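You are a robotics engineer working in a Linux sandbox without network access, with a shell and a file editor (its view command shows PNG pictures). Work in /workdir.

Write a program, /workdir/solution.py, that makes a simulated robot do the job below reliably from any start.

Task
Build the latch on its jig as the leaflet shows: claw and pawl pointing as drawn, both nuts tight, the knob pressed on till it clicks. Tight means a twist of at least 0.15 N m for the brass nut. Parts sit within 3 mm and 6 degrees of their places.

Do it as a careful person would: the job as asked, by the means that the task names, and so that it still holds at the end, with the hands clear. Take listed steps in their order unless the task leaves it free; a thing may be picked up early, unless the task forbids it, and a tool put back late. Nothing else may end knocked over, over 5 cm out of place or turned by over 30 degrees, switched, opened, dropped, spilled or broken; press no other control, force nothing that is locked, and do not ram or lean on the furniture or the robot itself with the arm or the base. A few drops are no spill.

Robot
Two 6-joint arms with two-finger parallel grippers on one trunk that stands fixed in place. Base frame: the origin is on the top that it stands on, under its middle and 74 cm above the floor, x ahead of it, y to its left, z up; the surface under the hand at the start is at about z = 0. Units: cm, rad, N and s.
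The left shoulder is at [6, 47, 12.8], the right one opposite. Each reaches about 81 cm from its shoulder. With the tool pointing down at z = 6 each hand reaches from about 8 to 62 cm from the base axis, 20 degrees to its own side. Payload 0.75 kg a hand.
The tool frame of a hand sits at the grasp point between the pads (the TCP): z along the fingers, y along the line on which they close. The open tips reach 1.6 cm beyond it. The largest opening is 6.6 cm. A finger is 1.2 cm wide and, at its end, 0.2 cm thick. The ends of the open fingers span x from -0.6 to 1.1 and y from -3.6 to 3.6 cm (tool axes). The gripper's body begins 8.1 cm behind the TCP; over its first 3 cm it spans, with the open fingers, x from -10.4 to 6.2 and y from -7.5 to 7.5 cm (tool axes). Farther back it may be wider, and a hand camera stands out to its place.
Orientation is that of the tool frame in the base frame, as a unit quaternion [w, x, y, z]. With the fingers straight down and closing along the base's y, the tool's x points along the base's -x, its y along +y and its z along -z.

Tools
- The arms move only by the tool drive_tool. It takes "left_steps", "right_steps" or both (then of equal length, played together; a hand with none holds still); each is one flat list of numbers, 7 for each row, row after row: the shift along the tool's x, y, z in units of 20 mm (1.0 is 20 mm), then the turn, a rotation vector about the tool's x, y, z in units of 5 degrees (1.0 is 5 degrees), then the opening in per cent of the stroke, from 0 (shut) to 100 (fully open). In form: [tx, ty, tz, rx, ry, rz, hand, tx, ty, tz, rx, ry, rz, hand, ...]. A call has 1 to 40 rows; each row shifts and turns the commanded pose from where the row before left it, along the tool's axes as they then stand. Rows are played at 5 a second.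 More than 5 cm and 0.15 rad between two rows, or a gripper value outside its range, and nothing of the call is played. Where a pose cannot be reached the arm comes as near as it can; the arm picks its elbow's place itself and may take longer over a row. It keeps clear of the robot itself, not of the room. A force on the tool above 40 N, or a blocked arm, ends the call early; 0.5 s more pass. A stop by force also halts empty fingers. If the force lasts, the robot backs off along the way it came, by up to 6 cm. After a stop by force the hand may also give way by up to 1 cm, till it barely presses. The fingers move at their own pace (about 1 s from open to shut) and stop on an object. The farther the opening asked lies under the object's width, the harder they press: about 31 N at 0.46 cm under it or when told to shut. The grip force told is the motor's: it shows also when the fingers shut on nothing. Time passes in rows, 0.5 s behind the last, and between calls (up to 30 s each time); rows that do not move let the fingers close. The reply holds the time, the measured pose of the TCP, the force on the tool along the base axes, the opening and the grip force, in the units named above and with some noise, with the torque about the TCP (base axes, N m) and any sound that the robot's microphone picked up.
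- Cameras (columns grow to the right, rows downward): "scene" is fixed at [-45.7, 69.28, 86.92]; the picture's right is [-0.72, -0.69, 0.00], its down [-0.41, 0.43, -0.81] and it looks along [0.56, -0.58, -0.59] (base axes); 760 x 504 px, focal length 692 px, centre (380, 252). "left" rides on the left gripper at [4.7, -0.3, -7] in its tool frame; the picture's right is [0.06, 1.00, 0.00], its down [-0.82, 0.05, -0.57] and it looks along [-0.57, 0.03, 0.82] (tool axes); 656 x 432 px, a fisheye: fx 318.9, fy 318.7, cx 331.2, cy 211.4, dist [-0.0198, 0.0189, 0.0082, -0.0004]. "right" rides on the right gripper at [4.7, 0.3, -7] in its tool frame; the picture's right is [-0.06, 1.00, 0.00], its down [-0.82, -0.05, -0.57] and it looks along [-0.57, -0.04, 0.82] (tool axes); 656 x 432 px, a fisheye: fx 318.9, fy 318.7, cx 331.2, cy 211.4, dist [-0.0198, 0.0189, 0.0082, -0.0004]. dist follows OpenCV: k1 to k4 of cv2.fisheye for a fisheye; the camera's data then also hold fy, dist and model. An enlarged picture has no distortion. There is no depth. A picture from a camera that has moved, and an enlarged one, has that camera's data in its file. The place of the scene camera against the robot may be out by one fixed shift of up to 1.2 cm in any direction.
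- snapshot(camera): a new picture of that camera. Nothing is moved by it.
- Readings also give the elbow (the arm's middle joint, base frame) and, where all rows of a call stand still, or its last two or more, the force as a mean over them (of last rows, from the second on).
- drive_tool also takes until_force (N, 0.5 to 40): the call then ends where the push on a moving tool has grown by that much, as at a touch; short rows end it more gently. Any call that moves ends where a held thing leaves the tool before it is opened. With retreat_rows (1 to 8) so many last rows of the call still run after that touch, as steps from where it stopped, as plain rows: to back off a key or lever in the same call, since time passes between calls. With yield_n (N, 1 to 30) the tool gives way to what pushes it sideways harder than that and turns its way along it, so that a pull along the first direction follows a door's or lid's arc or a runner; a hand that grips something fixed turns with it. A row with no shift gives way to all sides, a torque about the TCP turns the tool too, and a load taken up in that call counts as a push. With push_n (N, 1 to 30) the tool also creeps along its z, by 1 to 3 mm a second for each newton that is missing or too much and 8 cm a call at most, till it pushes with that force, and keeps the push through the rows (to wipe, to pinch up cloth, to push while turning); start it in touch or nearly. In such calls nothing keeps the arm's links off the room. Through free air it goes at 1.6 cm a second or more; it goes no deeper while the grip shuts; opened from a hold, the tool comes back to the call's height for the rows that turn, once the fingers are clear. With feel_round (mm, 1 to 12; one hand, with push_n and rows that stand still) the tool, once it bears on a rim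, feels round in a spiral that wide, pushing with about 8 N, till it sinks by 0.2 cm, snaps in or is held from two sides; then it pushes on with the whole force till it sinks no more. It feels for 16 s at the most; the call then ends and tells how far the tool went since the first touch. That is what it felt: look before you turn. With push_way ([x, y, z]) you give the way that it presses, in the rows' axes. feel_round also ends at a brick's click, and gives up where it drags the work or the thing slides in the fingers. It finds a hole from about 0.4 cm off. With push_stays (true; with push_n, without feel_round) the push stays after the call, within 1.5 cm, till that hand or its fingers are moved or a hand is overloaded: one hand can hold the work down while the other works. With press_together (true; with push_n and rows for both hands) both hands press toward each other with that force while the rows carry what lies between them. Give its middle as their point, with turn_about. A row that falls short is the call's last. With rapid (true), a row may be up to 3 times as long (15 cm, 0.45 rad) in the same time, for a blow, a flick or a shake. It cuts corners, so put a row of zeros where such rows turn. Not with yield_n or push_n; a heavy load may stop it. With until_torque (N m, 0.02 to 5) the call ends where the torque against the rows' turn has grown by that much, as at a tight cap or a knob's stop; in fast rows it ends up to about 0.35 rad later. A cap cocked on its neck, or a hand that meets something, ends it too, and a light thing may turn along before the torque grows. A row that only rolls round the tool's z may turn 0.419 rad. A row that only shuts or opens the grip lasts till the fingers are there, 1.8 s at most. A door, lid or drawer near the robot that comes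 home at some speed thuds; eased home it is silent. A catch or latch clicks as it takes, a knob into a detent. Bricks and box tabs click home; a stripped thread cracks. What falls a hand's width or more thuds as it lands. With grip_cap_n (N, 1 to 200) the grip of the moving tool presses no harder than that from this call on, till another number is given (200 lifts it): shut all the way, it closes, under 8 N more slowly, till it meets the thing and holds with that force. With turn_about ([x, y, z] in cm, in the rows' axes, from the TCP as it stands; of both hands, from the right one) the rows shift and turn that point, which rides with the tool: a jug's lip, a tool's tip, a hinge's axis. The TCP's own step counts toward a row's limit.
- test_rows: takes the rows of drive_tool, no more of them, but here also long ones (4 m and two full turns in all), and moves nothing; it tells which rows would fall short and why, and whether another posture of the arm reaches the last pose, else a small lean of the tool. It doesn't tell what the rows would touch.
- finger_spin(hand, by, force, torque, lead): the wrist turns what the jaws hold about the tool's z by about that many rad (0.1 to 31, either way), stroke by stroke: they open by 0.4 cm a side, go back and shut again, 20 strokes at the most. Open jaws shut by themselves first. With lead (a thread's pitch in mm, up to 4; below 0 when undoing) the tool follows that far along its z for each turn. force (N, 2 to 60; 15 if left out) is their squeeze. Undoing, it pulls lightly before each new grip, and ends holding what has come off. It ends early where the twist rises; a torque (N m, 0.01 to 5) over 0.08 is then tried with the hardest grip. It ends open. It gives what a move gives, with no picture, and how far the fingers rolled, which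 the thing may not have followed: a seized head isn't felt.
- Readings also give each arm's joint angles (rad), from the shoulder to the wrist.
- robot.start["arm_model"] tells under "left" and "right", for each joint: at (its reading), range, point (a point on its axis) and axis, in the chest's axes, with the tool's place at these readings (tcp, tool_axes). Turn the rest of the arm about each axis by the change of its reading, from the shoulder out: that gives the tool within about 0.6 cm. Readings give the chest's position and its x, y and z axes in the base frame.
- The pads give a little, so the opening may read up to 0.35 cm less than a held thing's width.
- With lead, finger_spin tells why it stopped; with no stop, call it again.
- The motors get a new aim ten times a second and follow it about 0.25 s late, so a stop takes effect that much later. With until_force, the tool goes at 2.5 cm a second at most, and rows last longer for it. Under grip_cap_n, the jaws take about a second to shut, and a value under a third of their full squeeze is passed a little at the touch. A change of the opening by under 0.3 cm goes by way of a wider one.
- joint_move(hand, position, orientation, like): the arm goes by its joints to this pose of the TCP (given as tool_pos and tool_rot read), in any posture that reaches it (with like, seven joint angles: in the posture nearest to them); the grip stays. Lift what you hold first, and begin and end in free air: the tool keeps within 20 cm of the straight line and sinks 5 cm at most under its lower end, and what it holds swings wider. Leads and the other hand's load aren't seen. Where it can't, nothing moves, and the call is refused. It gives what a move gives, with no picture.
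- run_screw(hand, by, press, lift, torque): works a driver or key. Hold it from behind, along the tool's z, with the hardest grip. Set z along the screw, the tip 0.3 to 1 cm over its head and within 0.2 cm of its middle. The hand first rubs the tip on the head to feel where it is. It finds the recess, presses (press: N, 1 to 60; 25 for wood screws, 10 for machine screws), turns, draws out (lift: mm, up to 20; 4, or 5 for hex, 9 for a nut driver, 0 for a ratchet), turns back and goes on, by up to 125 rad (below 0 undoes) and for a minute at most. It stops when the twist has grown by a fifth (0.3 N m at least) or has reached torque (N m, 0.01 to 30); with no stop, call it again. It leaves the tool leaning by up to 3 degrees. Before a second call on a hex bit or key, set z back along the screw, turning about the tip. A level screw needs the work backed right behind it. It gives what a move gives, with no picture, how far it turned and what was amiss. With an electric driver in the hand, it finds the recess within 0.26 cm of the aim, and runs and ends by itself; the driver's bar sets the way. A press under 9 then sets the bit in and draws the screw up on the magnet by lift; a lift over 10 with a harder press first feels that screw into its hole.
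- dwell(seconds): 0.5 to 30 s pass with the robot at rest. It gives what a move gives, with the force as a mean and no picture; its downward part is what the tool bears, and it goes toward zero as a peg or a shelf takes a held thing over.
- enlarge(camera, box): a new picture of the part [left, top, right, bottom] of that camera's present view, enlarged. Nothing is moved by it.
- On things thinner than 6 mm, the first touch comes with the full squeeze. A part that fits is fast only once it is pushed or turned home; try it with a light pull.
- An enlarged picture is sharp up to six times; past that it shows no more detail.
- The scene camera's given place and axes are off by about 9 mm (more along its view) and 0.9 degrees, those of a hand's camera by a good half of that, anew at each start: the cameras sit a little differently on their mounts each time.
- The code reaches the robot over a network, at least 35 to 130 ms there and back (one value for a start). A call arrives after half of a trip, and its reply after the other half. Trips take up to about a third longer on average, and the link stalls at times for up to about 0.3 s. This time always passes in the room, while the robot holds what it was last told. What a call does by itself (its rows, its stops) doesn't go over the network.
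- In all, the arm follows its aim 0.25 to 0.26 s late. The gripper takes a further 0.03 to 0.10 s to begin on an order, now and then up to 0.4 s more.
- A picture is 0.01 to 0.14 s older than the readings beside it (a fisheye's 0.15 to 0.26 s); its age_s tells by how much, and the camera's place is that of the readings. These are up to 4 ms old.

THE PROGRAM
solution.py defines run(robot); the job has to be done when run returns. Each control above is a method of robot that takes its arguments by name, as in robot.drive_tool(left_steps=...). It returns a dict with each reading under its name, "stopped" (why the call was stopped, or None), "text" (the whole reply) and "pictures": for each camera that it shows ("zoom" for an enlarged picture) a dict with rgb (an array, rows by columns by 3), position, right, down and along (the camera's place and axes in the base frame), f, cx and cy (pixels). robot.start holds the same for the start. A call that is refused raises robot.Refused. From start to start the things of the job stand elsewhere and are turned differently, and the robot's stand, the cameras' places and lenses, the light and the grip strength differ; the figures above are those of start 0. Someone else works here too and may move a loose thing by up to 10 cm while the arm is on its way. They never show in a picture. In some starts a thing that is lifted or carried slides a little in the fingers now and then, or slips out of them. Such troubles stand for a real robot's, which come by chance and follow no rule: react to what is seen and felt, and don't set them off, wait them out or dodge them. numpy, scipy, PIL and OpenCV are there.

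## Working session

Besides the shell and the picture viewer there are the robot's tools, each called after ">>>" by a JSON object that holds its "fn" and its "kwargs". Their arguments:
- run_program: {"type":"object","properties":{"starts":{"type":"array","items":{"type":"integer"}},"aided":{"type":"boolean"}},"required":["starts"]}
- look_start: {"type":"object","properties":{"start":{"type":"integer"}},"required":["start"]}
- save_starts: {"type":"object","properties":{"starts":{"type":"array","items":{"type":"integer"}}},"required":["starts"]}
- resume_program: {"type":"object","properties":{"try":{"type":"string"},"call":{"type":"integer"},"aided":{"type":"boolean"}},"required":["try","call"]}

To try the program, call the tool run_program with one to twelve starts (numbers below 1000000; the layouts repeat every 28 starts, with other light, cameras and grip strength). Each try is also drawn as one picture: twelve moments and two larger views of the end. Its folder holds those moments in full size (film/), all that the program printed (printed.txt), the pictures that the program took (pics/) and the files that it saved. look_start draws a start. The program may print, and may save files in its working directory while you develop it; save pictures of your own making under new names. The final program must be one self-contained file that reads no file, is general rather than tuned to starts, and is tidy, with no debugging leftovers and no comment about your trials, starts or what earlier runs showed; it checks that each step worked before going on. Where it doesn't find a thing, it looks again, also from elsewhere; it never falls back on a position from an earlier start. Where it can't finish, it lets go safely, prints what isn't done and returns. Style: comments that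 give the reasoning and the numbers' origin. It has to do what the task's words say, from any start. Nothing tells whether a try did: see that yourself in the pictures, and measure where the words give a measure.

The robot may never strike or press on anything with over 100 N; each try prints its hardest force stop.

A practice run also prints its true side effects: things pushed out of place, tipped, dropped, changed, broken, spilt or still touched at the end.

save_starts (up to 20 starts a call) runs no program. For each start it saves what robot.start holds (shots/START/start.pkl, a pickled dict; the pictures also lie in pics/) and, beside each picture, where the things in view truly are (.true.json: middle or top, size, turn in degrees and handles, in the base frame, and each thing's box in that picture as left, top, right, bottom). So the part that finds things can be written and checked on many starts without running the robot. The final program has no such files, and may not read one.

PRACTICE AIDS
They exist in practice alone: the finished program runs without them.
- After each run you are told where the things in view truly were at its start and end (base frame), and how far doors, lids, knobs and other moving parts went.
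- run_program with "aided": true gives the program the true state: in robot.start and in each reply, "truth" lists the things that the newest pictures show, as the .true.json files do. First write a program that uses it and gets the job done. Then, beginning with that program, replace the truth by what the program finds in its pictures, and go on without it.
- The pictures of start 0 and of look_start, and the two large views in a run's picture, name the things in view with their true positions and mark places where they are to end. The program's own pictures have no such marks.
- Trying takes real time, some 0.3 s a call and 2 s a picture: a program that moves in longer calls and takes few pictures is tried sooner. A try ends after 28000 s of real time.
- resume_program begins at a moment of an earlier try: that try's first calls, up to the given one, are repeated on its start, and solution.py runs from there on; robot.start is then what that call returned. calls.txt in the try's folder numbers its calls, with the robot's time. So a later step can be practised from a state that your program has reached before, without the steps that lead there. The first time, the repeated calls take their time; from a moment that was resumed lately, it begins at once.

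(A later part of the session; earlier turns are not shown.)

View /workdir/view/f336.png

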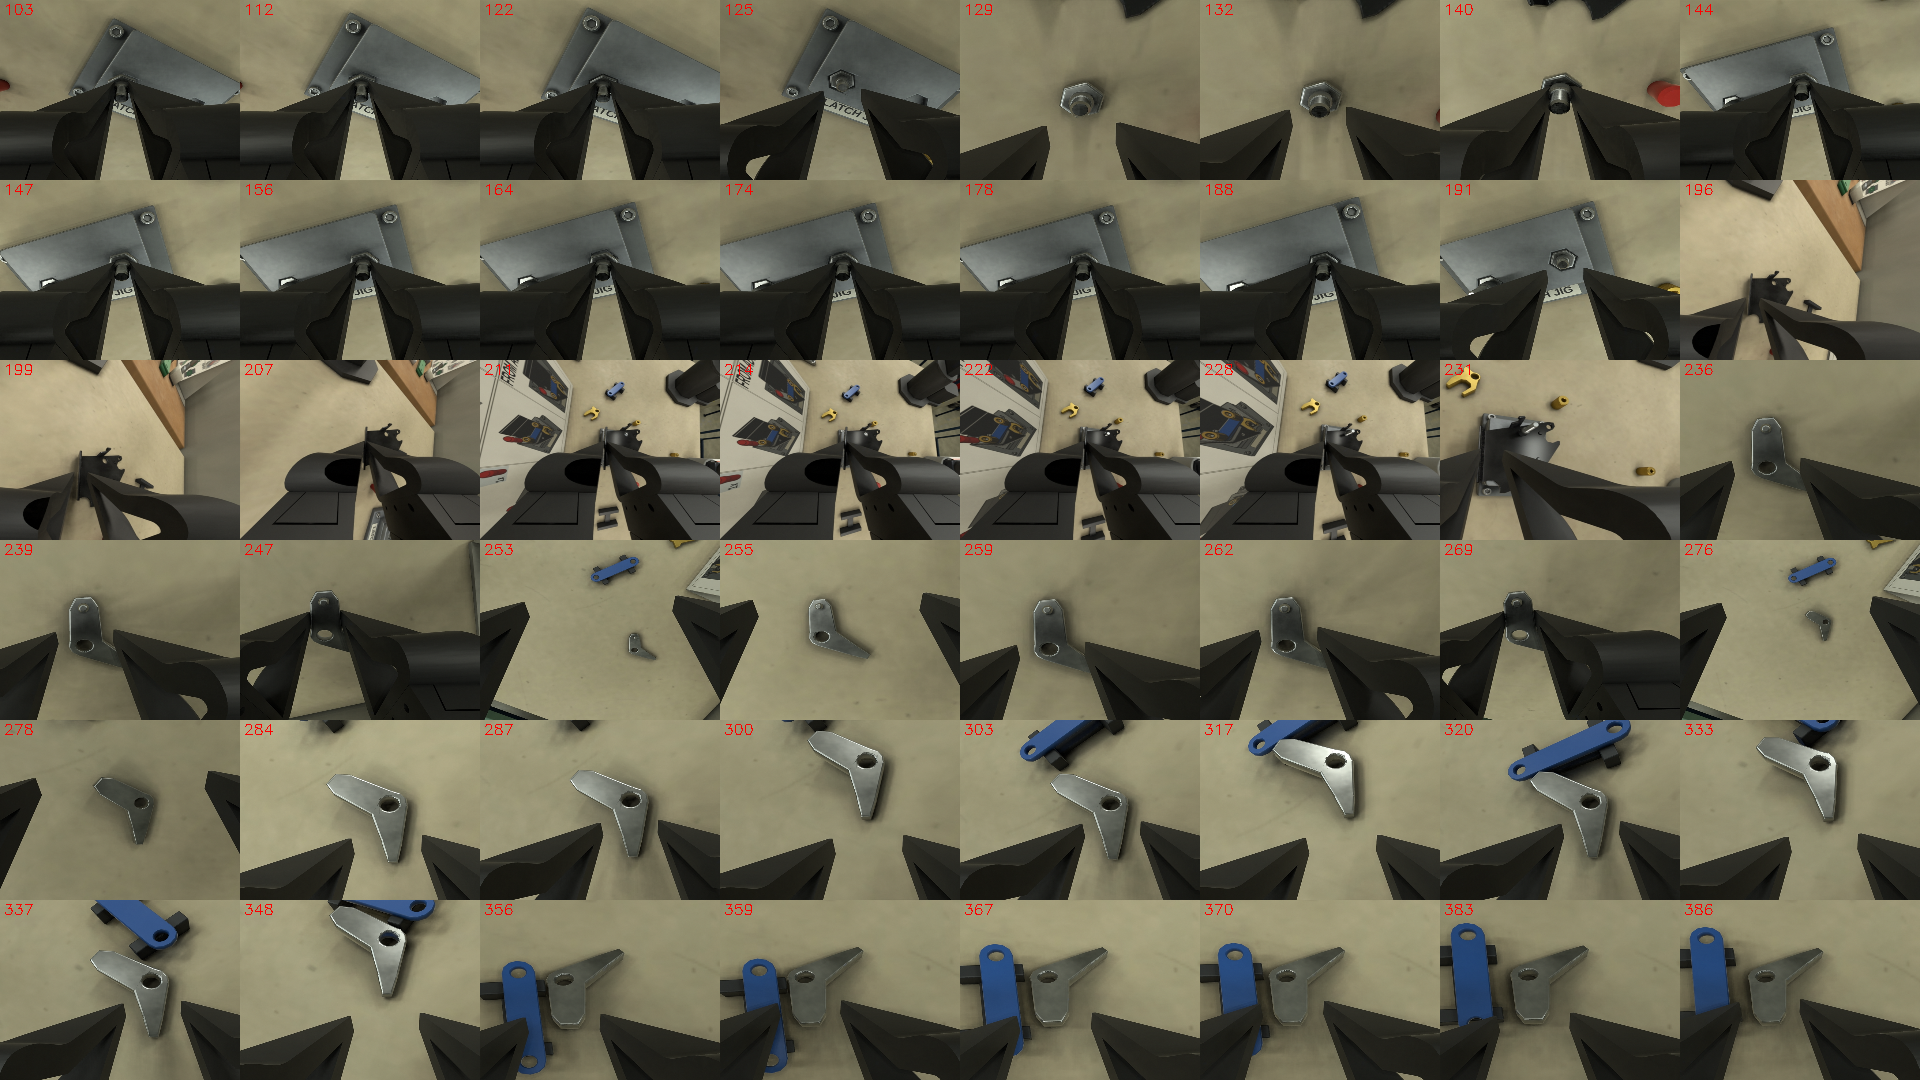

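View /workdir/view/f325.png

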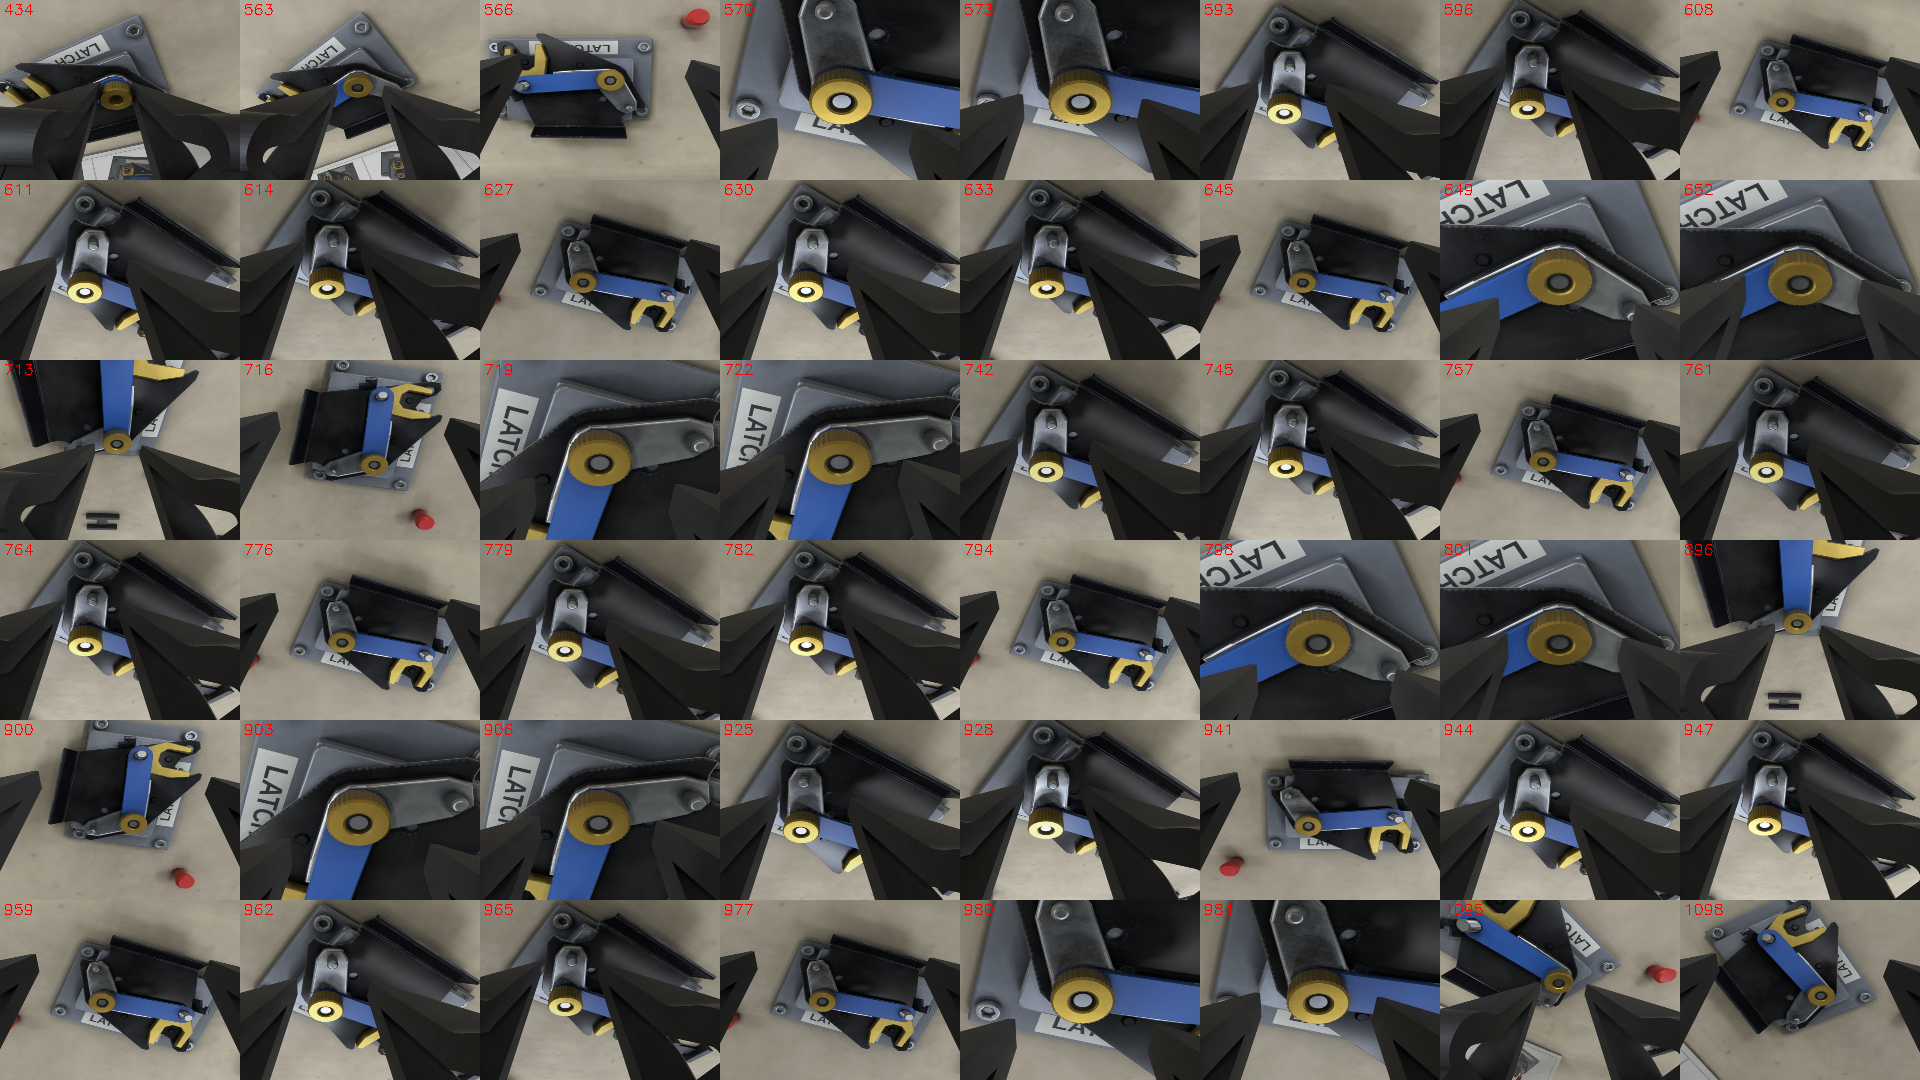

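```bash
cd /workdir && ls dev && cat mk.sh && cat dev/log.py && cat dev/full.py && ls -d runs/* 2>/dev/null | tail -8; ls
```

```text
a1.py
an1.py
an10.py
an2.py
an3.py
an4.py
an5.py
an6.py
an7.py
an8.py
an9.py
ba.py
ba1.py
ba2.py
ba3.py
ba4.py
ba5.py
base0.py
cal_fit.pkl
cmp_plans.py
curve.py
drop.py
drop2.py
exp10.py
exp11.py
exp12.py
exp13.py
exp2.py
exp3.py
exp4.py
exp5.py
exp6.py
exp7.py
exp8.py
exp9.py
f1.py
f2.py
f3.py
full.py
hyst.py
k.txt
leaf.pkl
lf.py
lf2.py
lf3.py
lf4.py
lf5.py
lf6.py
lf7.py
lf8.py
log.py
lose.py
m1.py
m2.py
m3.py
m4.py
mv.py
nuts.py
nutsum.py
off.py
q1.py
q2.py
q3.py
q4.py
q5.py
r1.py
r2.py
r3.py
r4.py
rect.py
sb.py
sb2.py
sb3.py
sb4.py
st.py
sum.py
sv.py
t1.py
t2.py
t3.py
t4.py
t5.py
t6.py
t7.py
t8.py
twist_probe.py
u.py
vis.py
#!/bin/bash
# usage: mk.sh [extra files]; builds solution.py
cd /workdir; cat src/[a-z]_*.py "$@" > solution.py; python3 -m py_compile solution.py && wc -l solution.py


# ---- dev tail
import pickle, time, os
np.set_printoptions(precision=2, suppress=True, linewidth=170)
T0 = time.time()
DEV = dict(n=0, last=None, robot=None, clock=0, truth=None)
def say(*a):
    with open('log.txt', 'a') as f: print('%5.0f' % DEV['clock'], *a, file=f)
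def overlay(view, name):
    im = view.rgb.copy()
    for at, good in view.marks:
        for p, g in zip(at, good): cv2.circle(im, (int(p[0]*16), int(p[1]*16)), 10, (0,255,0) if g else (255,0,255), -1, cv2.LINE_AA, 4)
    cv2.imwrite(name, im[..., ::-1], [cv2.IMWRITE_JPEG_QUALITY, 85])
def marks(t):
    at, _ = t.place()
    return at, (np.clip(2.5*t.strength,0,1)*(np.abs(t.misses()) < max(1.1, 0.3*t.scale)) > .5) if hasattr(t,'strength') else np.zeros(len(at),bool)
_locate = locate
def locate(view, shape, expected, cov, others=()):
    t = _locate(view, shape, expected, cov, others)
    DEV.setdefault('all', []).append((t, t.support(), surprise(expected, t.body.T, cov), apply(t.body.T, shape.middle()) - apply(expected, shape.middle()), np.degrees(twist(t.body.T @ inv(expected))[3:]), inv(view.T) @ t.body.T))
    return t
_observe = Filter.observe
def observe(self, arm, view, thing, others=(), least=0.55, stray=None):
    DEV['all'] = []
    ok = _observe(self, arm, view, thing, others, least, stray)
    t, sup, sur, d, r, DEV['frozen'] = DEV['all'][-1 if DEV.pop('strayed', 0) or not ok else 0]; DEV['all'] = []
    if t.shown < .05: return ok
    if ok:
        t = Trace(view, Body(thing.shape, thing.T), [o for o in others if o is not thing])
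        if len(t.points): t.search(2.5)
    else: t.body.T = view.T @ DEV['frozen']
    if not hasattr(view, 'no'): DEV['n'] += 1; view.no = DEV['n']; view.marks = []
    if len(t.points): view.marks.append(marks(t))
    if DEV.get('save', True): overlay(view, 'v%03d.jpg' % view.no)
    say('  v%d %s %s %s sup %.2f shown %.2f sur %.0f' % (view.no, arm.side[0], thing.kind, 'ok' if ok else 'NO', sup, t.shown, sur), d, r, 'post %.2f' % t.support() if ok else '', true_of(thing))
    return ok
Filter.observe = observe
def dump(room, name):
    pickle.dump(dict(things=[(t.kind, t.T) for t in room.things], errors={a.side: a.errors for a in room.arms}, q={a.side: a.q for a in room.arms}), open(name, 'wb'))

def note(*a):
    if a[0] == 'STRAYED': DEV['strayed'] = 1
    if a[0] == 'FAILED' or (a[0] == 'RECOVER' and isinstance(a[1], ValueError)): say(''.join(__import__('traceback').format_exception(a[1])))
    if a[0] == 'RECOVER': a = (a[0], repr(a[1]))
    say(*[('%.2f' % x if isinstance(x, float) else x) for x in a])
class Counting:
    def __init__(self, robot): self._r = robot; self.start = robot.start; self.n = 0
    def __getattr__(self, name):
        if name == 'Refused': return self._r.Refused
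        f = getattr(self._r, name)
        def g(**kw):
            self.n += 1
            if DEV['clock'] > DEV.get('limit', 2600): raise RuntimeError('dev time limit')
            try: r = f(**kw)
            except Exception as e: say('  ! REFUSED', name, e); raise
            if 'clock' in r: DEV['clock'] = r['clock']
            if 'truth' in r: DEV['truth'] = r['truth']
            if name != 'test_rows' and (r['stopped'] or any(w in r['text'] for w in ('click', 'thud', 'sound', 'short', 'crack', 'heard'))): say('  ! call', self.n, name, r['stopped'], '|', ' / '.join(l for l in r['text'].split('\n') if not l.startswith(('left_', 'right_', 'chest', 'clock')))[:300])
            return r
        return g
class _P(pickle.Pickler):
    def persistent_id(self, o):
        if isinstance(o, Counting): return 'robot'
        if isinstance(o, type) and globals().get(o.__name__) is o and o.__module__ == Thing.__module__: return 'class ' + o.__name__
        for k, v in SHAPES.items():
            if o is v: return 'shape ' + k
def checkpoint(room, name):
    import resource
    say('CHECKPOINT', name, 'call', room.robot.n, 'wall %.0f cpu %.0f rss %d MB' % (time.time() - T0, time.process_time(), resource.getrusage(0).ru_maxrss / 1024))
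    with open('cp_%s.pkl' % name.replace(' ', '_'), 'wb') as f: _P(f).dump((room, room.robot.n))
def restore(path, robot):
    class U(pickle.Unpickler):
        def persistent_load(self, pid):
            return robot if pid == 'robot' else globals()[pid[6:]] if pid.startswith('class') else SHAPES[pid[6:]]
    room, n = U(open(path, 'rb')).load(); robot.n = n
    return room
NAMES = {'latch bracket': 'bracket', 'pivot bolt': 'bolt', 'forked claw': 'claw', 'latch pawl': 'pawl', 'cover strap': 'strap', 'brass nut': 'nut', 'release knob': 'knob'}
def true_of(thing):
    c = [(np.array(t['centre']) * 10 - thing.middle(), t) for t in DEV['truth'] or [] if NAMES.get(t['name']) == thing.kind]
    if not c: return ''
    d, t = min(c, key=lambda p: np.linalg.norm(p[0]))
    return '| true %s yaw %.0f tilt %.0f' % (np.round(d, 1), wrap(t['yaw'] - yaw_of(thing.T), KINDS[thing.kind].period or 1e-9), t['tilt'])

MOVES = []
_play = Arm.play
def play(self, rows, rest, **stops):
    try: _play(self, rows, rest, **stops)
    finally: MOVES.append((self.side, DEV['clock'], len(rows), rest, self.aim.copy(), self.wanted.copy(), self.q.copy(), self.heading.copy(), self.lag.copy(), self.weight_torques(self.q), self.force.copy(), self.opening, self.load and self.load.kind, self.aim_known, __import__('sys')._getframe(2).f_code.co_name, self.screws(self.frames(self.q)), self.T[:3, 3]))
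Arm.play = play

_observe2 = Filter.observe
def observe(self, arm, view, thing, others=(), least=0.55, stray=None):
    keep = stray is not None and thing.holder is arm and DEV.get('cases', True)
    if keep:
        case = dict(kind=thing.kind, rgb=cv2.imencode('.jpg', view.rgb, [cv2.IMWRITE_JPEG_QUALITY, 97])[1], f=view.f, centre=view.centre, viewT=view.T, T=thing.T, local=thing.local, S=self.expect(arm, view, thing)[1], stray=stray,
                    others=[(getattr(o, 'kind', None), o.T) for o in others if o is not thing], opening=arm.opening)
    ok = _observe2(self, arm, view, thing, others, least, stray)
    if keep:
        case.update(ok=ok, after=case['viewT'] @ inv(view.T) @ thing.T, truth=true_of(thing), no=DEV['n'])
        with open('cases.pkl', 'ab') as f: pickle.dump(case, f)
    return ok
Filter.observe = observe
_run = run
def run(robot):
    import traceback
    try: _run(Counting(robot))
    except Exception as e:
        say(traceback.format_exc()); print(repr(e))
    say('END wall %.0f cpu %.0f' % (time.time() - T0, time.process_time()))
    pickle.dump(MOVES, open('moves.pkl', 'wb'))
runs/055_start332
runs/055_start333
runs/055_start334
runs/055_start335
runs/056_start336
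runs/056_start337
runs/056_start338
runs/056_start339
__pycache__
dev
final.py
mk.sh
old
pics
runs
shots
solution.py
src
start0
view
```

```bash
cd /workdir && cat src/g_find.py
```

```text
# ----------------------------------------------------------------------------------------------
# Finding the things: patches of the right colour say where to try a shape, its edges say whether it is there.
# ----------------------------------------------------------------------------------------------
class Kind(NamedTuple):
    colour: str
    count: int
    period: float = 360.0  # the turn after which it looks the same; 0 if it is round
    topples: tuple = ()    # a fall may leave it turned over by these angles
    propped: bool = False  # at first it may lie on its rest, or lean on it


KINDS = {  # each before those that it may lie on
    'jig': Kind('grey', 1), 'bracket': Kind('grey', 1, propped=True), 'strap': Kind('blue', 1, 180, propped=True),
    'bracket rest': Kind('grey', 1, 180), 'pawl': Kind('grey', 1, 360, (180,)), 'claw': Kind('brass', 1, 360, (180,)),
    'bolt': Kind('grey', 2, 60, (90,)), 'nut': Kind('brass', 2, 0, (90,)), 'knob': Kind('red', 1, 0, (90, 180)),
}
TABLE = (20, 640, -620, 520)  # x from, to, y from, to: all of it that the arms can reach
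BEHIND_LEAFLET = 200.0  # the leaflet's stand takes up this much of the table, from its foot to the wall


def lying_doubt(thing, mm, degrees):
    """How well a loose thing is known: its place and turn by so much, its height and lean by how it lies."""
    height, lean = (5.0, 6.0) if thing.propped else (0.4, 1.5) if thing.toppled() else (0.1, 0.15)
    return (mm, mm, height), (lean, lean, degrees if KINDS[thing.kind].period or thing.toppled() else 0.1)


def ways_to_lie(kind):
    return [np.eye(4)] + [SHAPES[kind].resting(turn('x', angle)) for angle in KINDS[kind].topples]


def spun(thing, centre, step):
    """The thing's pose moved to that middle and turned about the vertical in such steps, as far as that shows."""
    period = 360 if thing.toppled() else KINDS[thing.kind].period
    return [shift(*centre) @ turn('z', angle) @ shift(*-thing.middle()) @ thing.T
            for angle in np.arange(0, period or 1, step)]


def stands_out(kind, thing):
    """Whether a part of this kind would show as a patch of its own if it lay on the thing."""
    if 'rest' in thing.kind:
        return kind == 'bracket' or KINDS[kind].colour != 'grey'
    return thing.kind in KINDS and KINDS[thing.kind].colour != KINDS[kind].colour


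def patches(mask):
    """The pixels of each patch in a mask that is more than a speck."""
    opened = cv2.morphologyEx(mask.astype(np.uint8), cv2.MORPH_OPEN, None)
    _, labels, stats, _ = cv2.connectedComponentsWithStats(opened)
    return [np.argwhere(labels == label)[:, ::-1] for label in np.flatnonzero(stats[1:, cv2.CC_STAT_AREA] > 80) + 1]


def fills(view, body, colour, blind):
    """Whether the body's visible outline holds its colour, with little more of that round it."""
    scale = view.scale(apply(body.T, body.shape.middle()))
    outline, mask = view.silhouette(body), view.colours()[colour][~blind]
    inside, round_it = outline[~blind], (grown(outline, 4 * scale) & ~grown(outline, 1.5 * scale))[~blind]
    return (inside.sum() > 0.3 * outline.sum() and mask[inside].mean() > 0.5
            and mask[round_it].sum() < 0.3 * round_it.sum())


class Finder(Room):
    def __init__(self, robot):
        super().__init__(robot)
        self.jig = None
        self.upset = set()  # the kinds of which a part has gone astray, and so may lie anyhow

    def known(self, kind):
        return [thing for thing in self.things if thing.kind == kind]

    def missing(self, kinds):
        return [kind for kind in kinds if len(self.known(kind)) < KINDS[kind].count]

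    def add(self, kind, T, mm, degrees):
        thing = Thing(kind)
        self.filter.put(thing, None, T, mm, degrees)
        self.things.append(thing)
        return thing

    def blind(self, arm, view, bodies):
        """The pixels that show these bodies, the robot, or nothing of the table."""
        mask = np.zeros(view.size[::-1], np.uint8)
        other = self.other(arm)
        for ball in np.vstack([MAST, arm.foot(), other.foot(), other.balls(other.q, STROKE)[0]]):
            point = apply(inv(view.T), ball[:3])
            if point[2] > 1.5 * ball[3] and view.inside(view.pixels(point), -600):
                cv2.circle(mask, view.pixels(point).astype(int).tolist(), int(view.f * ball[3] / point[2]), 1, -1)
        x, y, _ = view.on_level(np.indices(view.size).T).transpose(2, 0, 1)
        mask = (mask > 0) | (x < TABLE[0] - 40) | (x > TABLE[1] + 40) | (y < TABLE[2] - 40) | (y > TABLE[3] + 40)
        for foot in self.arms:
            mask |= np.hypot(x - foot.shoulder[0], y - foot.shoulder[1]) < 115
        for body in bodies:
            mask |= grown(view.silhouette(body), 20 if body.shape is SHAPES['leaflet'] else 5)
        return mask

    def try_patch(self, arm, view, thing, pixels, blind):
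        """Fit the thing, at its height and as it leans, to a patch; returns its trace if that is convincing."""
        shape, others = thing.shape, self.in_front(arm)
        centre = view.on_level(pixels.mean(0), thing.middle()[2])
        guesses = spun(thing, centre, np.clip(400 / shape.radius(), 5, 15))
        if not 0.3 < len(pixels) / max(view.silhouette(Body(shape, guesses[0])).sum(), 1) < 3.5:
            return None
        doubt = spread(guesses[0], shape.middle(), (10, 10, 0.01), 1)
        traces = []
        for _, T in likeliest(view, shape, guesses, doubt, 0.7 * shape.radius() * view.scale(centre), others)[:4]:
            # The camera's own place may be out, so even what lies flat gets some freedom.
            mm, degrees = np.hypot(lying_doubt(thing, 3, 4), [[self.unsure(arm)], [self.unsure(arm) / 5]])
            traces.append(fit(view, Body(shape, T), T, spread(T, shape.middle(), mm, degrees), others, 9))
        best = max(traces, key=Trace.support)
        # The less of it there is to see, the better that has to fit.
        convincing = best.shown > 0.45 and best.support() > 0.55 + 0.45 * (1 - best.shown)
        return best if convincing and fills(view, best.body, KINDS[thing.kind].colour, blind) else None

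    def identify(self, arm, view, kind, pixels, blind, under):
        """Try a patch for each way that a thing of this kind may lie, on the table or on what is under it."""
        thing, fits = Thing(kind), []
        thing.propped = KINDS[kind].propped or bool(under)
        lies = ways_to_lie(kind) if kind in self.upset else [np.eye(4)]
        top = max((apply(other.T, other.dots)[:, 2].max() for other in under), default=0)
        for lie, level in itertools.product(lies, np.arange(REST_HEIGHT / 2 * KINDS[kind].propped, top + 7, 12)):
            thing.local = raised(lie, level)
            trace = self.try_patch(arm, view, thing, pixels, blind)
            if trace:
                note('patch', kind, tilt_of(lie), level, trace.support(), trace.shown)
                fits.append((trace.support(), trace.body.T))
        if not fits:
            return None
        thing.local = max(fits, key=lambda pair: pair[0])[1]
        if not thing.propped:  # lay it flat, and move it along the camera's ray to the table
            pixel = view.project(thing.middle())
            thing.local = thing.shape.resting(thing.local)
            thing.local = shift(*view.on_level(pixel, thing.middle()[2]) - thing.middle()) @ thing.local
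        unsure = self.unsure(arm)
        self.filter.put(thing, None, thing.local, *lying_doubt(thing, 3 + 2 * unsure, 3 + unsure / 4))
        if under:
            self.filter.loosen(thing, top / 4, 0)
        return thing if self.see(arm, view, thing) else None

    def unsure(self, arm):
        """How far (mm) this arm's picture of the table may be out."""
        J = (adjoint(inv(pose(arm.T[:3, 3] * (1, 1, 0)))) @ self.filter.slopes(arm))[:3]
        return math.sqrt(np.trace(J @ self.filter.P @ J.T) / 3)

    def recognise(self, arm, view, kinds):
        """Add the things of these kinds that the picture shows and that are not known yet; returns them."""
        found = []
        for kind in self.missing(kinds):
            bearers = {thing: grown(view.silhouette(thing), 8) for thing in self.things
                       if kind in self.upset and stands_out(kind, thing)}
            blind = self.blind(arm, view, [body for body in self.in_front(arm) if body not in bearers])
            for pixels in patches(view.colours()[KINDS[kind].colour] & ~blind):
                under = [thing for thing, mask in bearers.items() if mask[pixels[:, 1], pixels[:, 0]].any()]
                thing = self.missing([kind]) and self.identify(arm, view, kind, pixels, blind, under)
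                if thing:
                    found.append(thing)
                    self.things.append(thing)
                    if kind == 'strap' and not self.known('strap rest'):  # all but hidden under it
                        self.add('strap rest', shift(*thing.T[:2, 3], 0) @ turn('z', yaw_of(thing.T)), 1, 1)
        return found

    def survey(self, kinds, near, afresh=False):
        """Look over the table, outwards from that point, till these kinds are all there."""
        x0, x1, y0, y1 = TABLE
        cells = np.insert(np.mgrid[x0 + 30:x1 - 50:40, y0 + 50:y1 - 100:40].reshape(2, -1).T, 2, 0.0, axis=1)
        for x, y, radius in [(0, 0, 70)] + [(*arm.shoulder[:2], 120) for arm in self.arms]:
            cells = cells[np.hypot(cells[:, 0] - x, cells[:, 1] - y) > radius]
        for leaflet in self.known('leaflet'):
            x, y, _ = apply(inv(leaflet.T), cells).T
            cells = cells[(np.abs(x) > 220) | (y < -15)]
        while len(cells) and self.missing(kinds):
            distances = cdist(cells, cells)
            best = ((distances < 150).sum(1) - np.linalg.norm(cells - near, axis=1) / 15).argmax()
            unseen = distances[best] > 70
            for arm in self.nearest(cells[best]):
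                if self.face(arm, cells[best], *((330, (35, 25, 45)) if afresh else (400, (10, 20, 30)))):
                    view = self.picture(arm, cells[best], 200)
                    for jig in self.known('jig'):
                        self.see(arm, view, jig)
                    found = self.recognise(arm, view, KINDS if self.known('leaflet') else kinds)
                    # A place counts as seen if a part there would not be cut by the fingers or the picture's rim.
                    margin = 35 * view.scale(cells[best])
                    covered = grown(view.silhouette(Body(fingers_shape(arm.opening), arm.T)), margin)
                    pixels = view.project(cells)
                    x, y = np.clip(pixels, 0, view.size - 1).astype(int).T
                    unseen &= ~view.inside(pixels, margin) | covered[y, x]
                    for thing in found:  # with so many ways to lie, a second and closer look has to agree
                        if thing.kind in self.upset and not self.look_again(thing, lying_doubt(thing, 4, 8)):
                            self.things.remove(thing)
                    break
            cells = cells[unseen]

    def by_edges(self, arm, view, kind):
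        """The trace of the best fit of a part anywhere on the jig, going by edges alone; None if none is good."""
        thing, others, guesses = Thing(kind), self.in_front(arm), []
        shape, middle, reach = thing.shape, thing.shape.middle(), 30 * view.scale(self.jig.middle())
        for lie, x, y in itertools.product(ways_to_lie(kind), (-50, 0, 50), (-25, 25)):
            thing.local = raised(lie, JIG_TOP + SHEET)
            for T in spun(thing, apply(self.jig.T, (x, y, thing.middle()[2])), 12):
                guesses += likeliest(view, shape, [T], spread(T, middle, (30, 30, 0.01), 1), reach, others)

        def new(T):
            return all(np.linalg.norm(apply(T, middle) - twin.middle()) > 15 for twin in self.known(kind))

        best = [T for _, T in sorted(guesses, key=lambda pair: -pair[0]) if new(T)][:10]
        traces = [locate(view, shape, T, spread(T, middle, (3, 3, 10), (12, 12, 6)), others) for T in best]
        note('EDGES', kind, np.array([[f.support(), f.shown, tilt_of(f.body.T), *apply(inv(self.jig.T) @ f.body.T, middle)] for f in traces]))
        # The jig's label and pockets give chance fits of up to 0.7.
        good = [trace for trace in traces if trace.support() > 0.72 and trace.shown > 0.6 and new(trace.body.T)]
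        return max(good, key=Trace.support, default=None)

    def search_jig(self, kind):
        """Steel makes no patch of its own on the jig, so a bolt or the pawl has to be looked for there apart."""
        middle = self.jig.middle()
        for arm in self.nearest(middle):
            if self.missing([kind]) and self.face(arm, middle, 240, (10, 20, 30)):
                view = self.picture(arm, middle, 110)
                self.see(arm, view, self.jig)
                trace = self.by_edges(arm, view, kind)
                if trace:
                    thing = self.add(kind, trace.body.T, 8, 8)
                    thing.propped = True
                    if not (self.see(arm, view, thing) and self.look_again(thing, lying_doubt(thing, 4, 8))):
                        self.things.remove(thing)

    def learn_arm(self, arm, jig):
        """Pictures of the jig from three sides tell this arm's errors apart."""
        x, y, _ = jig.middle() - arm.shoulder
        facing, seen = math.degrees(math.atan2(y, x)), 0
        for distance, side in ((320, 0), (230, -45), (230, 45), (260, 0), (260, -25), (260, 25)):
            if self.face(arm, jig.middle(), distance, (30, 40, 20), facing + side + np.array([-15, 0, 15])):
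                seen += self.see(arm, self.picture(arm, jig.middle(), 100), jig, least=0.65)
            if seen == 3:
                return
        if seen < 2:
            raise Trouble(f'the {arm.side} hand cannot make out the jig')

    def find_leaflet(self, leaflet):
        """The leaflet is fitted on its own, as it is only an obstacle. Its columns look alike, hence the guesses."""
        guesses = [leaflet.T @ shift(x, 0, 0) for x in range(-120, 121, 60)]
        doubt = spread(leaflet.T, (0, 0, 0), (20, 25, 2), (0.7, 0.7, 3))
        for (distance, least), arm in itertools.product(((400, 0.86), (450, 0.75)), self.nearest(leaflet.middle())):
            if self.face(arm, leaflet.middle(), distance, (55, 45, 65), range(-50, 51, 10)):
                view, fingers = self.picture(arm, leaflet.middle(), 300), self.in_front(arm)[-1:]
                best = max((locate(view, leaflet.shape, T, doubt, fingers) for T in guesses), key=Trace.support)
                note('LEAFLET', best.support(), best.shown, (inv(self.jig.T) @ best.body.T)[:3, 3])
                if best.support() > least:
                    leaflet.local = best.body.T
                    return
        raise Trouble('the leaflet is not to be found')

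    def get_bearings(self):
        for arm in self.arms[::-1]:
            self.park(arm)
            if not self.see_fingers(arm):
                self.travel(arm, arm.tucked(0.4))
                self.see_fingers(arm)
        for afresh in (False, True):
            self.survey(['jig'], near=(330, 0, 0), afresh=afresh)
        if not self.known('jig'):
            raise Trouble('the jig is not to be found')
        self.jig = self.known('jig')[0]
        if not self.known('leaflet'):
            # Till the leaflet has been seen, the hands keep out of the room behind the jig.
            self.add('leaflet', self.jig.T @ shift(0, 125, 0), 1, 1)
        (leaflet,) = self.known('leaflet')
        self.wall = leaflet.T[0, 3] + BEHIND_LEAFLET
        for arm in self.arms:
            self.learn_arm(arm, self.jig)
        self.find_leaflet(leaflet)
        self.wall = leaflet.T[0, 3] + BEHIND_LEAFLET
        self.find_parts(self.jig.middle())

    def find_parts(self, near):
        for afresh in (False, True):
            self.survey([kind for kind in KINDS if kind != 'bracket rest'], near, afresh)
            for kind in self.missing(self.upset & {'bolt', 'pawl'}):
                self.search_jig(kind)

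    def look_again(self, thing, stray):
        """Look for a thing near its place from other sides; says whether it is there."""
        middle = thing.middle()
        for arm, slants in itertools.product(self.nearest(middle), ((10, 20), (35, 45, 25))):
            if self.face(arm, middle, 200, slants):
                view = self.picture(arm, middle, 90)
                self.see(arm, view, self.jig)
                if self.see(arm, view, thing, least=0.65, stray=stray):
                    self.lay_flat(thing)
                    return True
        return False

    def lay_flat(self, thing):
        """A part that is seen within 3.5 mm of flat on the table lies so: nothing that could prop it is that thin."""
        flat = thing.shape.resting(thing.T)
        if thing.propped and not thing.holder and np.abs(apart(thing.T, flat, thing.dots)[:, 2]).max() < 3.5:
            thing.propped = False
            self.filter.put(thing, None, flat, *lying_doubt(thing, 2, 2))
```

```bash
cd /workdir && d=$(ls -d runs/*start325) && ls $d && cat $d/printed.txt && sed -n 548,720p $d/calls.txt | cut -c1-150
```

```text
calls.txt
film
film.png
pics
printed.txt
solution.py
Beginning the step again: the bracket does not sit right.
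Not done: the pawl does not stay as drawn. Not fitted: right nut, knob.
548 863.4 s drive_tool
549 864.8 s drive_tool
550 866.0 s drive_tool
551 867.0 s drive_tool
552 868.4 s drive_tool
553 870.6 s drive_tool
554 873.0 s drive_tool
555 874.8 s drive_tool
556 874.9 s enlarge
557 879.4 s drive_tool
558 881.8 s drive_tool
559 881.9 s enlarge
560 887.0 s drive_tool
561 888.4 s drive_tool
562 888.5 s enlarge
563 890.0 s drive_tool
564 891.2 s drive_tool
565 892.4 s drive_tool
566 893.8 s drive_tool
567 895.2 s drive_tool
568 896.4 s drive_tool
569 897.4 s drive_tool
570 898.8 s drive_tool
571 901.0 s drive_tool
572 903.4 s drive_tool
573 905.0 s drive_tool
574 905.1 s enlarge
575 909.8 s drive_tool
576 912.3 s drive_tool
577 912.4 s enlarge
578 917.4 s drive_tool
579 918.8 s drive_tool
580 918.9 s enlarge
581 920.4 s drive_tool
582 921.5 s drive_tool
583 922.8 s drive_tool
584 924.2 s drive_tool
585 925.6 s drive_tool
586 926.8 s drive_tool
587 927.8 s drive_tool
588 929.2 s drive_tool
589 931.4 s drive_tool
590 933.8 s drive_tool
591 935.4 s drive_tool
592 935.5 s enlarge
593 939.9 s drive_tool
594 945.8 s drive_tool
595 945.8 s enlarge
596 948.0 s drive_tool
597 949.4 s drive_tool
598 949.5 s enlarge
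599 951.0 s drive_tool
600 952.2 s drive_tool
601 953.4 s drive_tool
602 954.8 s drive_tool
603 956.2 s drive_tool
604 957.6 s drive_tool
605 958.6 s drive_tool
606 960.5 s drive_tool
607 961.7 s drive_tool
608 962.7 s drive_tool
609 963.7 s drive_tool
610 965.3 s drive_tool
611 966.3 s drive_tool
612 967.2 s joint_move
613 968.6 s drive_tool
614 969.6 s drive_tool
615 970.4 s drive_tool
616 971.6 s drive_tool
617 972.6 s drive_tool
618 973.6 s drive_tool
619 975.2 s drive_tool
620 976.6 s drive_tool
621 978.0 s drive_tool
622 979.4 s drive_tool
623 980.8 s drive_tool
624 982.2 s drive_tool
625 983.6 s drive_tool
626 985.0 s drive_tool
627 986.4 s drive_tool
628 987.8 s drive_tool
629 989.2 s drive_tool
630 990.6 s drive_tool
631 992.0 s drive_tool
632 993.4 s drive_tool
633 994.8 s drive_tool
634 996.2 s drive_tool
635 997.6 s drive_tool
636 999.0 s drive_tool
637 1000.4 s drive_tool
638 1001.9 s drive_tool
639 1002.9 s drive_tool
640 1004.0 s drive_tool
641 1005.2 s drive_tool
642 1006.2 s drive_tool
643 1007.2 s drive_tool
644 1008.6 s drive_tool
645 1009.6 s drive_tool
646 1010.4 s joint_move
647 1011.8 s drive_tool
648 1013.0 s drive_tool
649 1013.8 s drive_tool
650 1015.0 s drive_tool
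651 1016.0 s drive_tool
652 1017.0 s drive_tool
653 1018.6 s drive_tool
654 1020.0 s drive_tool
655 1021.4 s drive_tool
656 1022.8 s drive_tool
657 1024.6 s drive_tool
658 1024.7 s enlarge
659 1029.5 s drive_tool
660 1031.1 s drive_tool
661 1031.2 s enlarge
662 1036.2 s drive_tool
663 1043.3 s drive_tool
664 1043.4 s enlarge
665 1045.6 s drive_tool
666 1047.0 s drive_tool
667 1047.1 s enlarge
668 1048.6 s drive_tool
669 1049.8 s drive_tool
670 1051.0 s drive_tool
671 1052.4 s drive_tool
672 1053.8 s drive_tool
673 1055.2 s drive_tool
674 1056.2 s drive_tool
675 1058.0 s drive_tool
676 1059.2 s drive_tool
677 1060.2 s drive_tool
678 1061.2 s drive_tool
679 1062.8 s drive_tool
680 1068.1 s drive_tool
681 1069.0 s joint_move
682 1070.5 s drive_tool
683 1072.4 s drive_tool
684 1074.0 s drive_tool
685 1075.2 s drive_tool
686 1075.3 s enlarge
687 1079.6 s drive_tool
688 1081.0 s drive_tool
689 1081.1 s enlarge
690 1083.0 s drive_tool
691 1084.2 s drive_tool
692 1085.4 s drive_tool
693 1086.8 s drive_tool
694 1088.2 s drive_tool
695 1089.4 s drive_tool
696 1090.4 s drive_tool
697 1091.8 s drive_tool
698 1094.0 s drive_tool
699 1096.4 s drive_tool
700 1098.0 s drive_tool
701 1098.1 s enlarge
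702 1102.7 s drive_tool
703 1105.1 s drive_tool
704 1105.2 s enlarge
705 1109.5 s drive_tool
706 1110.9 s drive_tool
707 1111.0 s enlarge
708 1113.7 s drive_tool
709 1114.9 s drive_tool
710 1116.1 s drive_tool
711 1117.5 s drive_tool
712 1118.9 s drive_tool
713 1120.1 s drive_tool
714 1121.1 s drive_tool
715 1122.6 s drive_tool
716 1124.8 s drive_tool
717 1127.2 s drive_tool
718 1128.8 s drive_tool
719 1128.9 s enlarge
720 1132.8 s drive_tool
```

```bash
cd /workdir && grep -l "slackened" runs/*/log.txt | head -20; for f in $(grep -l "slackened" runs/*/log.txt); do echo == $f; grep -E "slackened|STRAIGHTEN|LEVER" $f; done | head -80; echo; grep -h "LEVER" runs/*/log.txt | awk '{print $3, $4}' | sort | awk '{printf "%s:%s ", substr($1,1,1), $2}'
```

```text
runs/034_start200/log.txt
runs/035_start220/log.txt
runs/041_start255/log.txt
runs/041_start259/log.txt
runs/048_start291/log.txt
== runs/034_start200/log.txt
  814 slackened [-0.09 -0.12 -0.07] [  7.5 -10.8   2.4] 19.20
  817 STRAIGHTEN pawl -7.01
  940 LEVER pawl -1.43
 1106 LEVER claw 1.23
 1258 slackened [-0.16  0.06 -0.06] [ 9.1 12.2  4.7] 19.30
 1289 STRAIGHTEN claw 7.99
 1378 LEVER claw 1.13
== runs/035_start220/log.txt
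  619 STRAIGHTEN pawl 9.25
 1075 LEVER pawl -4.83
 1116 slackened [-0.2  -0.11 -0.02] [ 6.8 -8.1  0.6] 19.00
 1120 STRAIGHTEN pawl -4.83
 1218 LEVER pawl 0.30
 1422 LEVER claw -0.83
== runs/041_start255/log.txt
  580 LEVER pawl 3.42
  623 slackened [ 0.   -0.06 -0.07] [6.8 8.1 0.4] 19.00
  626 STRAIGHTEN pawl 3.42
  652 STRAIGHTEN pawl 5.65
  738 LEVER pawl -2.46
  967 LEVER claw -1.45
== runs/041_start259/log.txt
  852 LEVER pawl -3.62
  892 slackened [ 0.05 -0.02 -0.15] [5.8 8.9 0.4] 19.00
  895 STRAIGHTEN pawl -3.62
  928 STRAIGHTEN pawl 3.59
  972 STRAIGHTEN pawl 6.97
 1076 LEVER pawl 1.79
 1338 LEVER claw -1.83
== runs/048_start291/log.txt
  739 LEVER pawl -3.60
  779 slackened [-0.06  0.02 -0.06] [4.2 7.1 3.6] 19.10
  783 STRAIGHTEN pawl -3.60
  862 LEVER pawl -2.76
 1052 LEVER claw -0.57

c:-0.02 c:-0.04 c:-0.04 c:-0.05 c:-0.08 c:-0.18 c:-0.19 c:-0.20 c:-0.21 c:-0.24 c:-0.25 c:-0.30 c:-0.41 c:-0.41 c:-0.44 c:-0.44 c:-0.45 c:-0.45 c:-0.46 c:-0.49 c:-0.50 c:-0.57 c:-0.63 c:-0.63 c:-0.63 c:-0.65 c:-0.66 c:-0.67 c:-0.71 c:-0.71 c:-0.73 c:-0.75 c:-0.75 c:-0.76 c:-0.81 c:-0.83 c:-0.83 c:-0.86 c:-0.96 c:-0.97 c:-0.99 c:-1.03 c:-1.11 c:-1.13 c:-1.14 c:-1.18 c:-1.22 c:-1.23 c:-1.23 c:-1.26 c:-1.27 c:-1.45 c:-1.53 c:-1.69 c:-1.76 c:-1.83 c:-2.35 c:0.05 c:0.15 c:0.19 c:0.20 c:0.35 c:0.41 c:0.49 c:0.58 c:0.75 c:0.97 c:1.05 c:1.13 c:1.23 c:1.23 p:-0.03 p:-0.10 p:-0.10 p:-0.13 p:-0.14 p:-0.20 p:-0.25 p:-0.26 p:-0.30 p:-0.34 p:-0.47 p:-0.48 p:-0.54 p:-0.59 p:-0.64 p:-0.70 p:-0.74 p:-0.77 p:-0.80 p:-0.81 p:-0.81 p:-0.81 p:-1.07 p:-1.34 p:-1.38 p:-1.43 p:-1.46 p:-1.54 p:-1.59 p:-1.96 p:-2.17 p:-2.43 p:-2.46 p:-2.76 p:-2.80 p:-3.60 p:-3.62 p:-4.83 p:0.03 p:0.27 p:0.30 p:0.30 p:0.33 p:0.33 p:0.34 p:0.34 p:0.35 p:0.39 p:0.41 p:0.42 p:0.46 p:0.47 p:0.57 p:0.66 p:0.68 p:0.79 p:0.81 p:1.01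 p:1.09 p:1.12 p:1.33 p:1.35 p:1.35 p:1.43 p:1.45 p:1.54 p:1.68 p:1.73 p:1.79 p:1.81 p:1.94 p:2.25 p:2.51 p:3.42 
```

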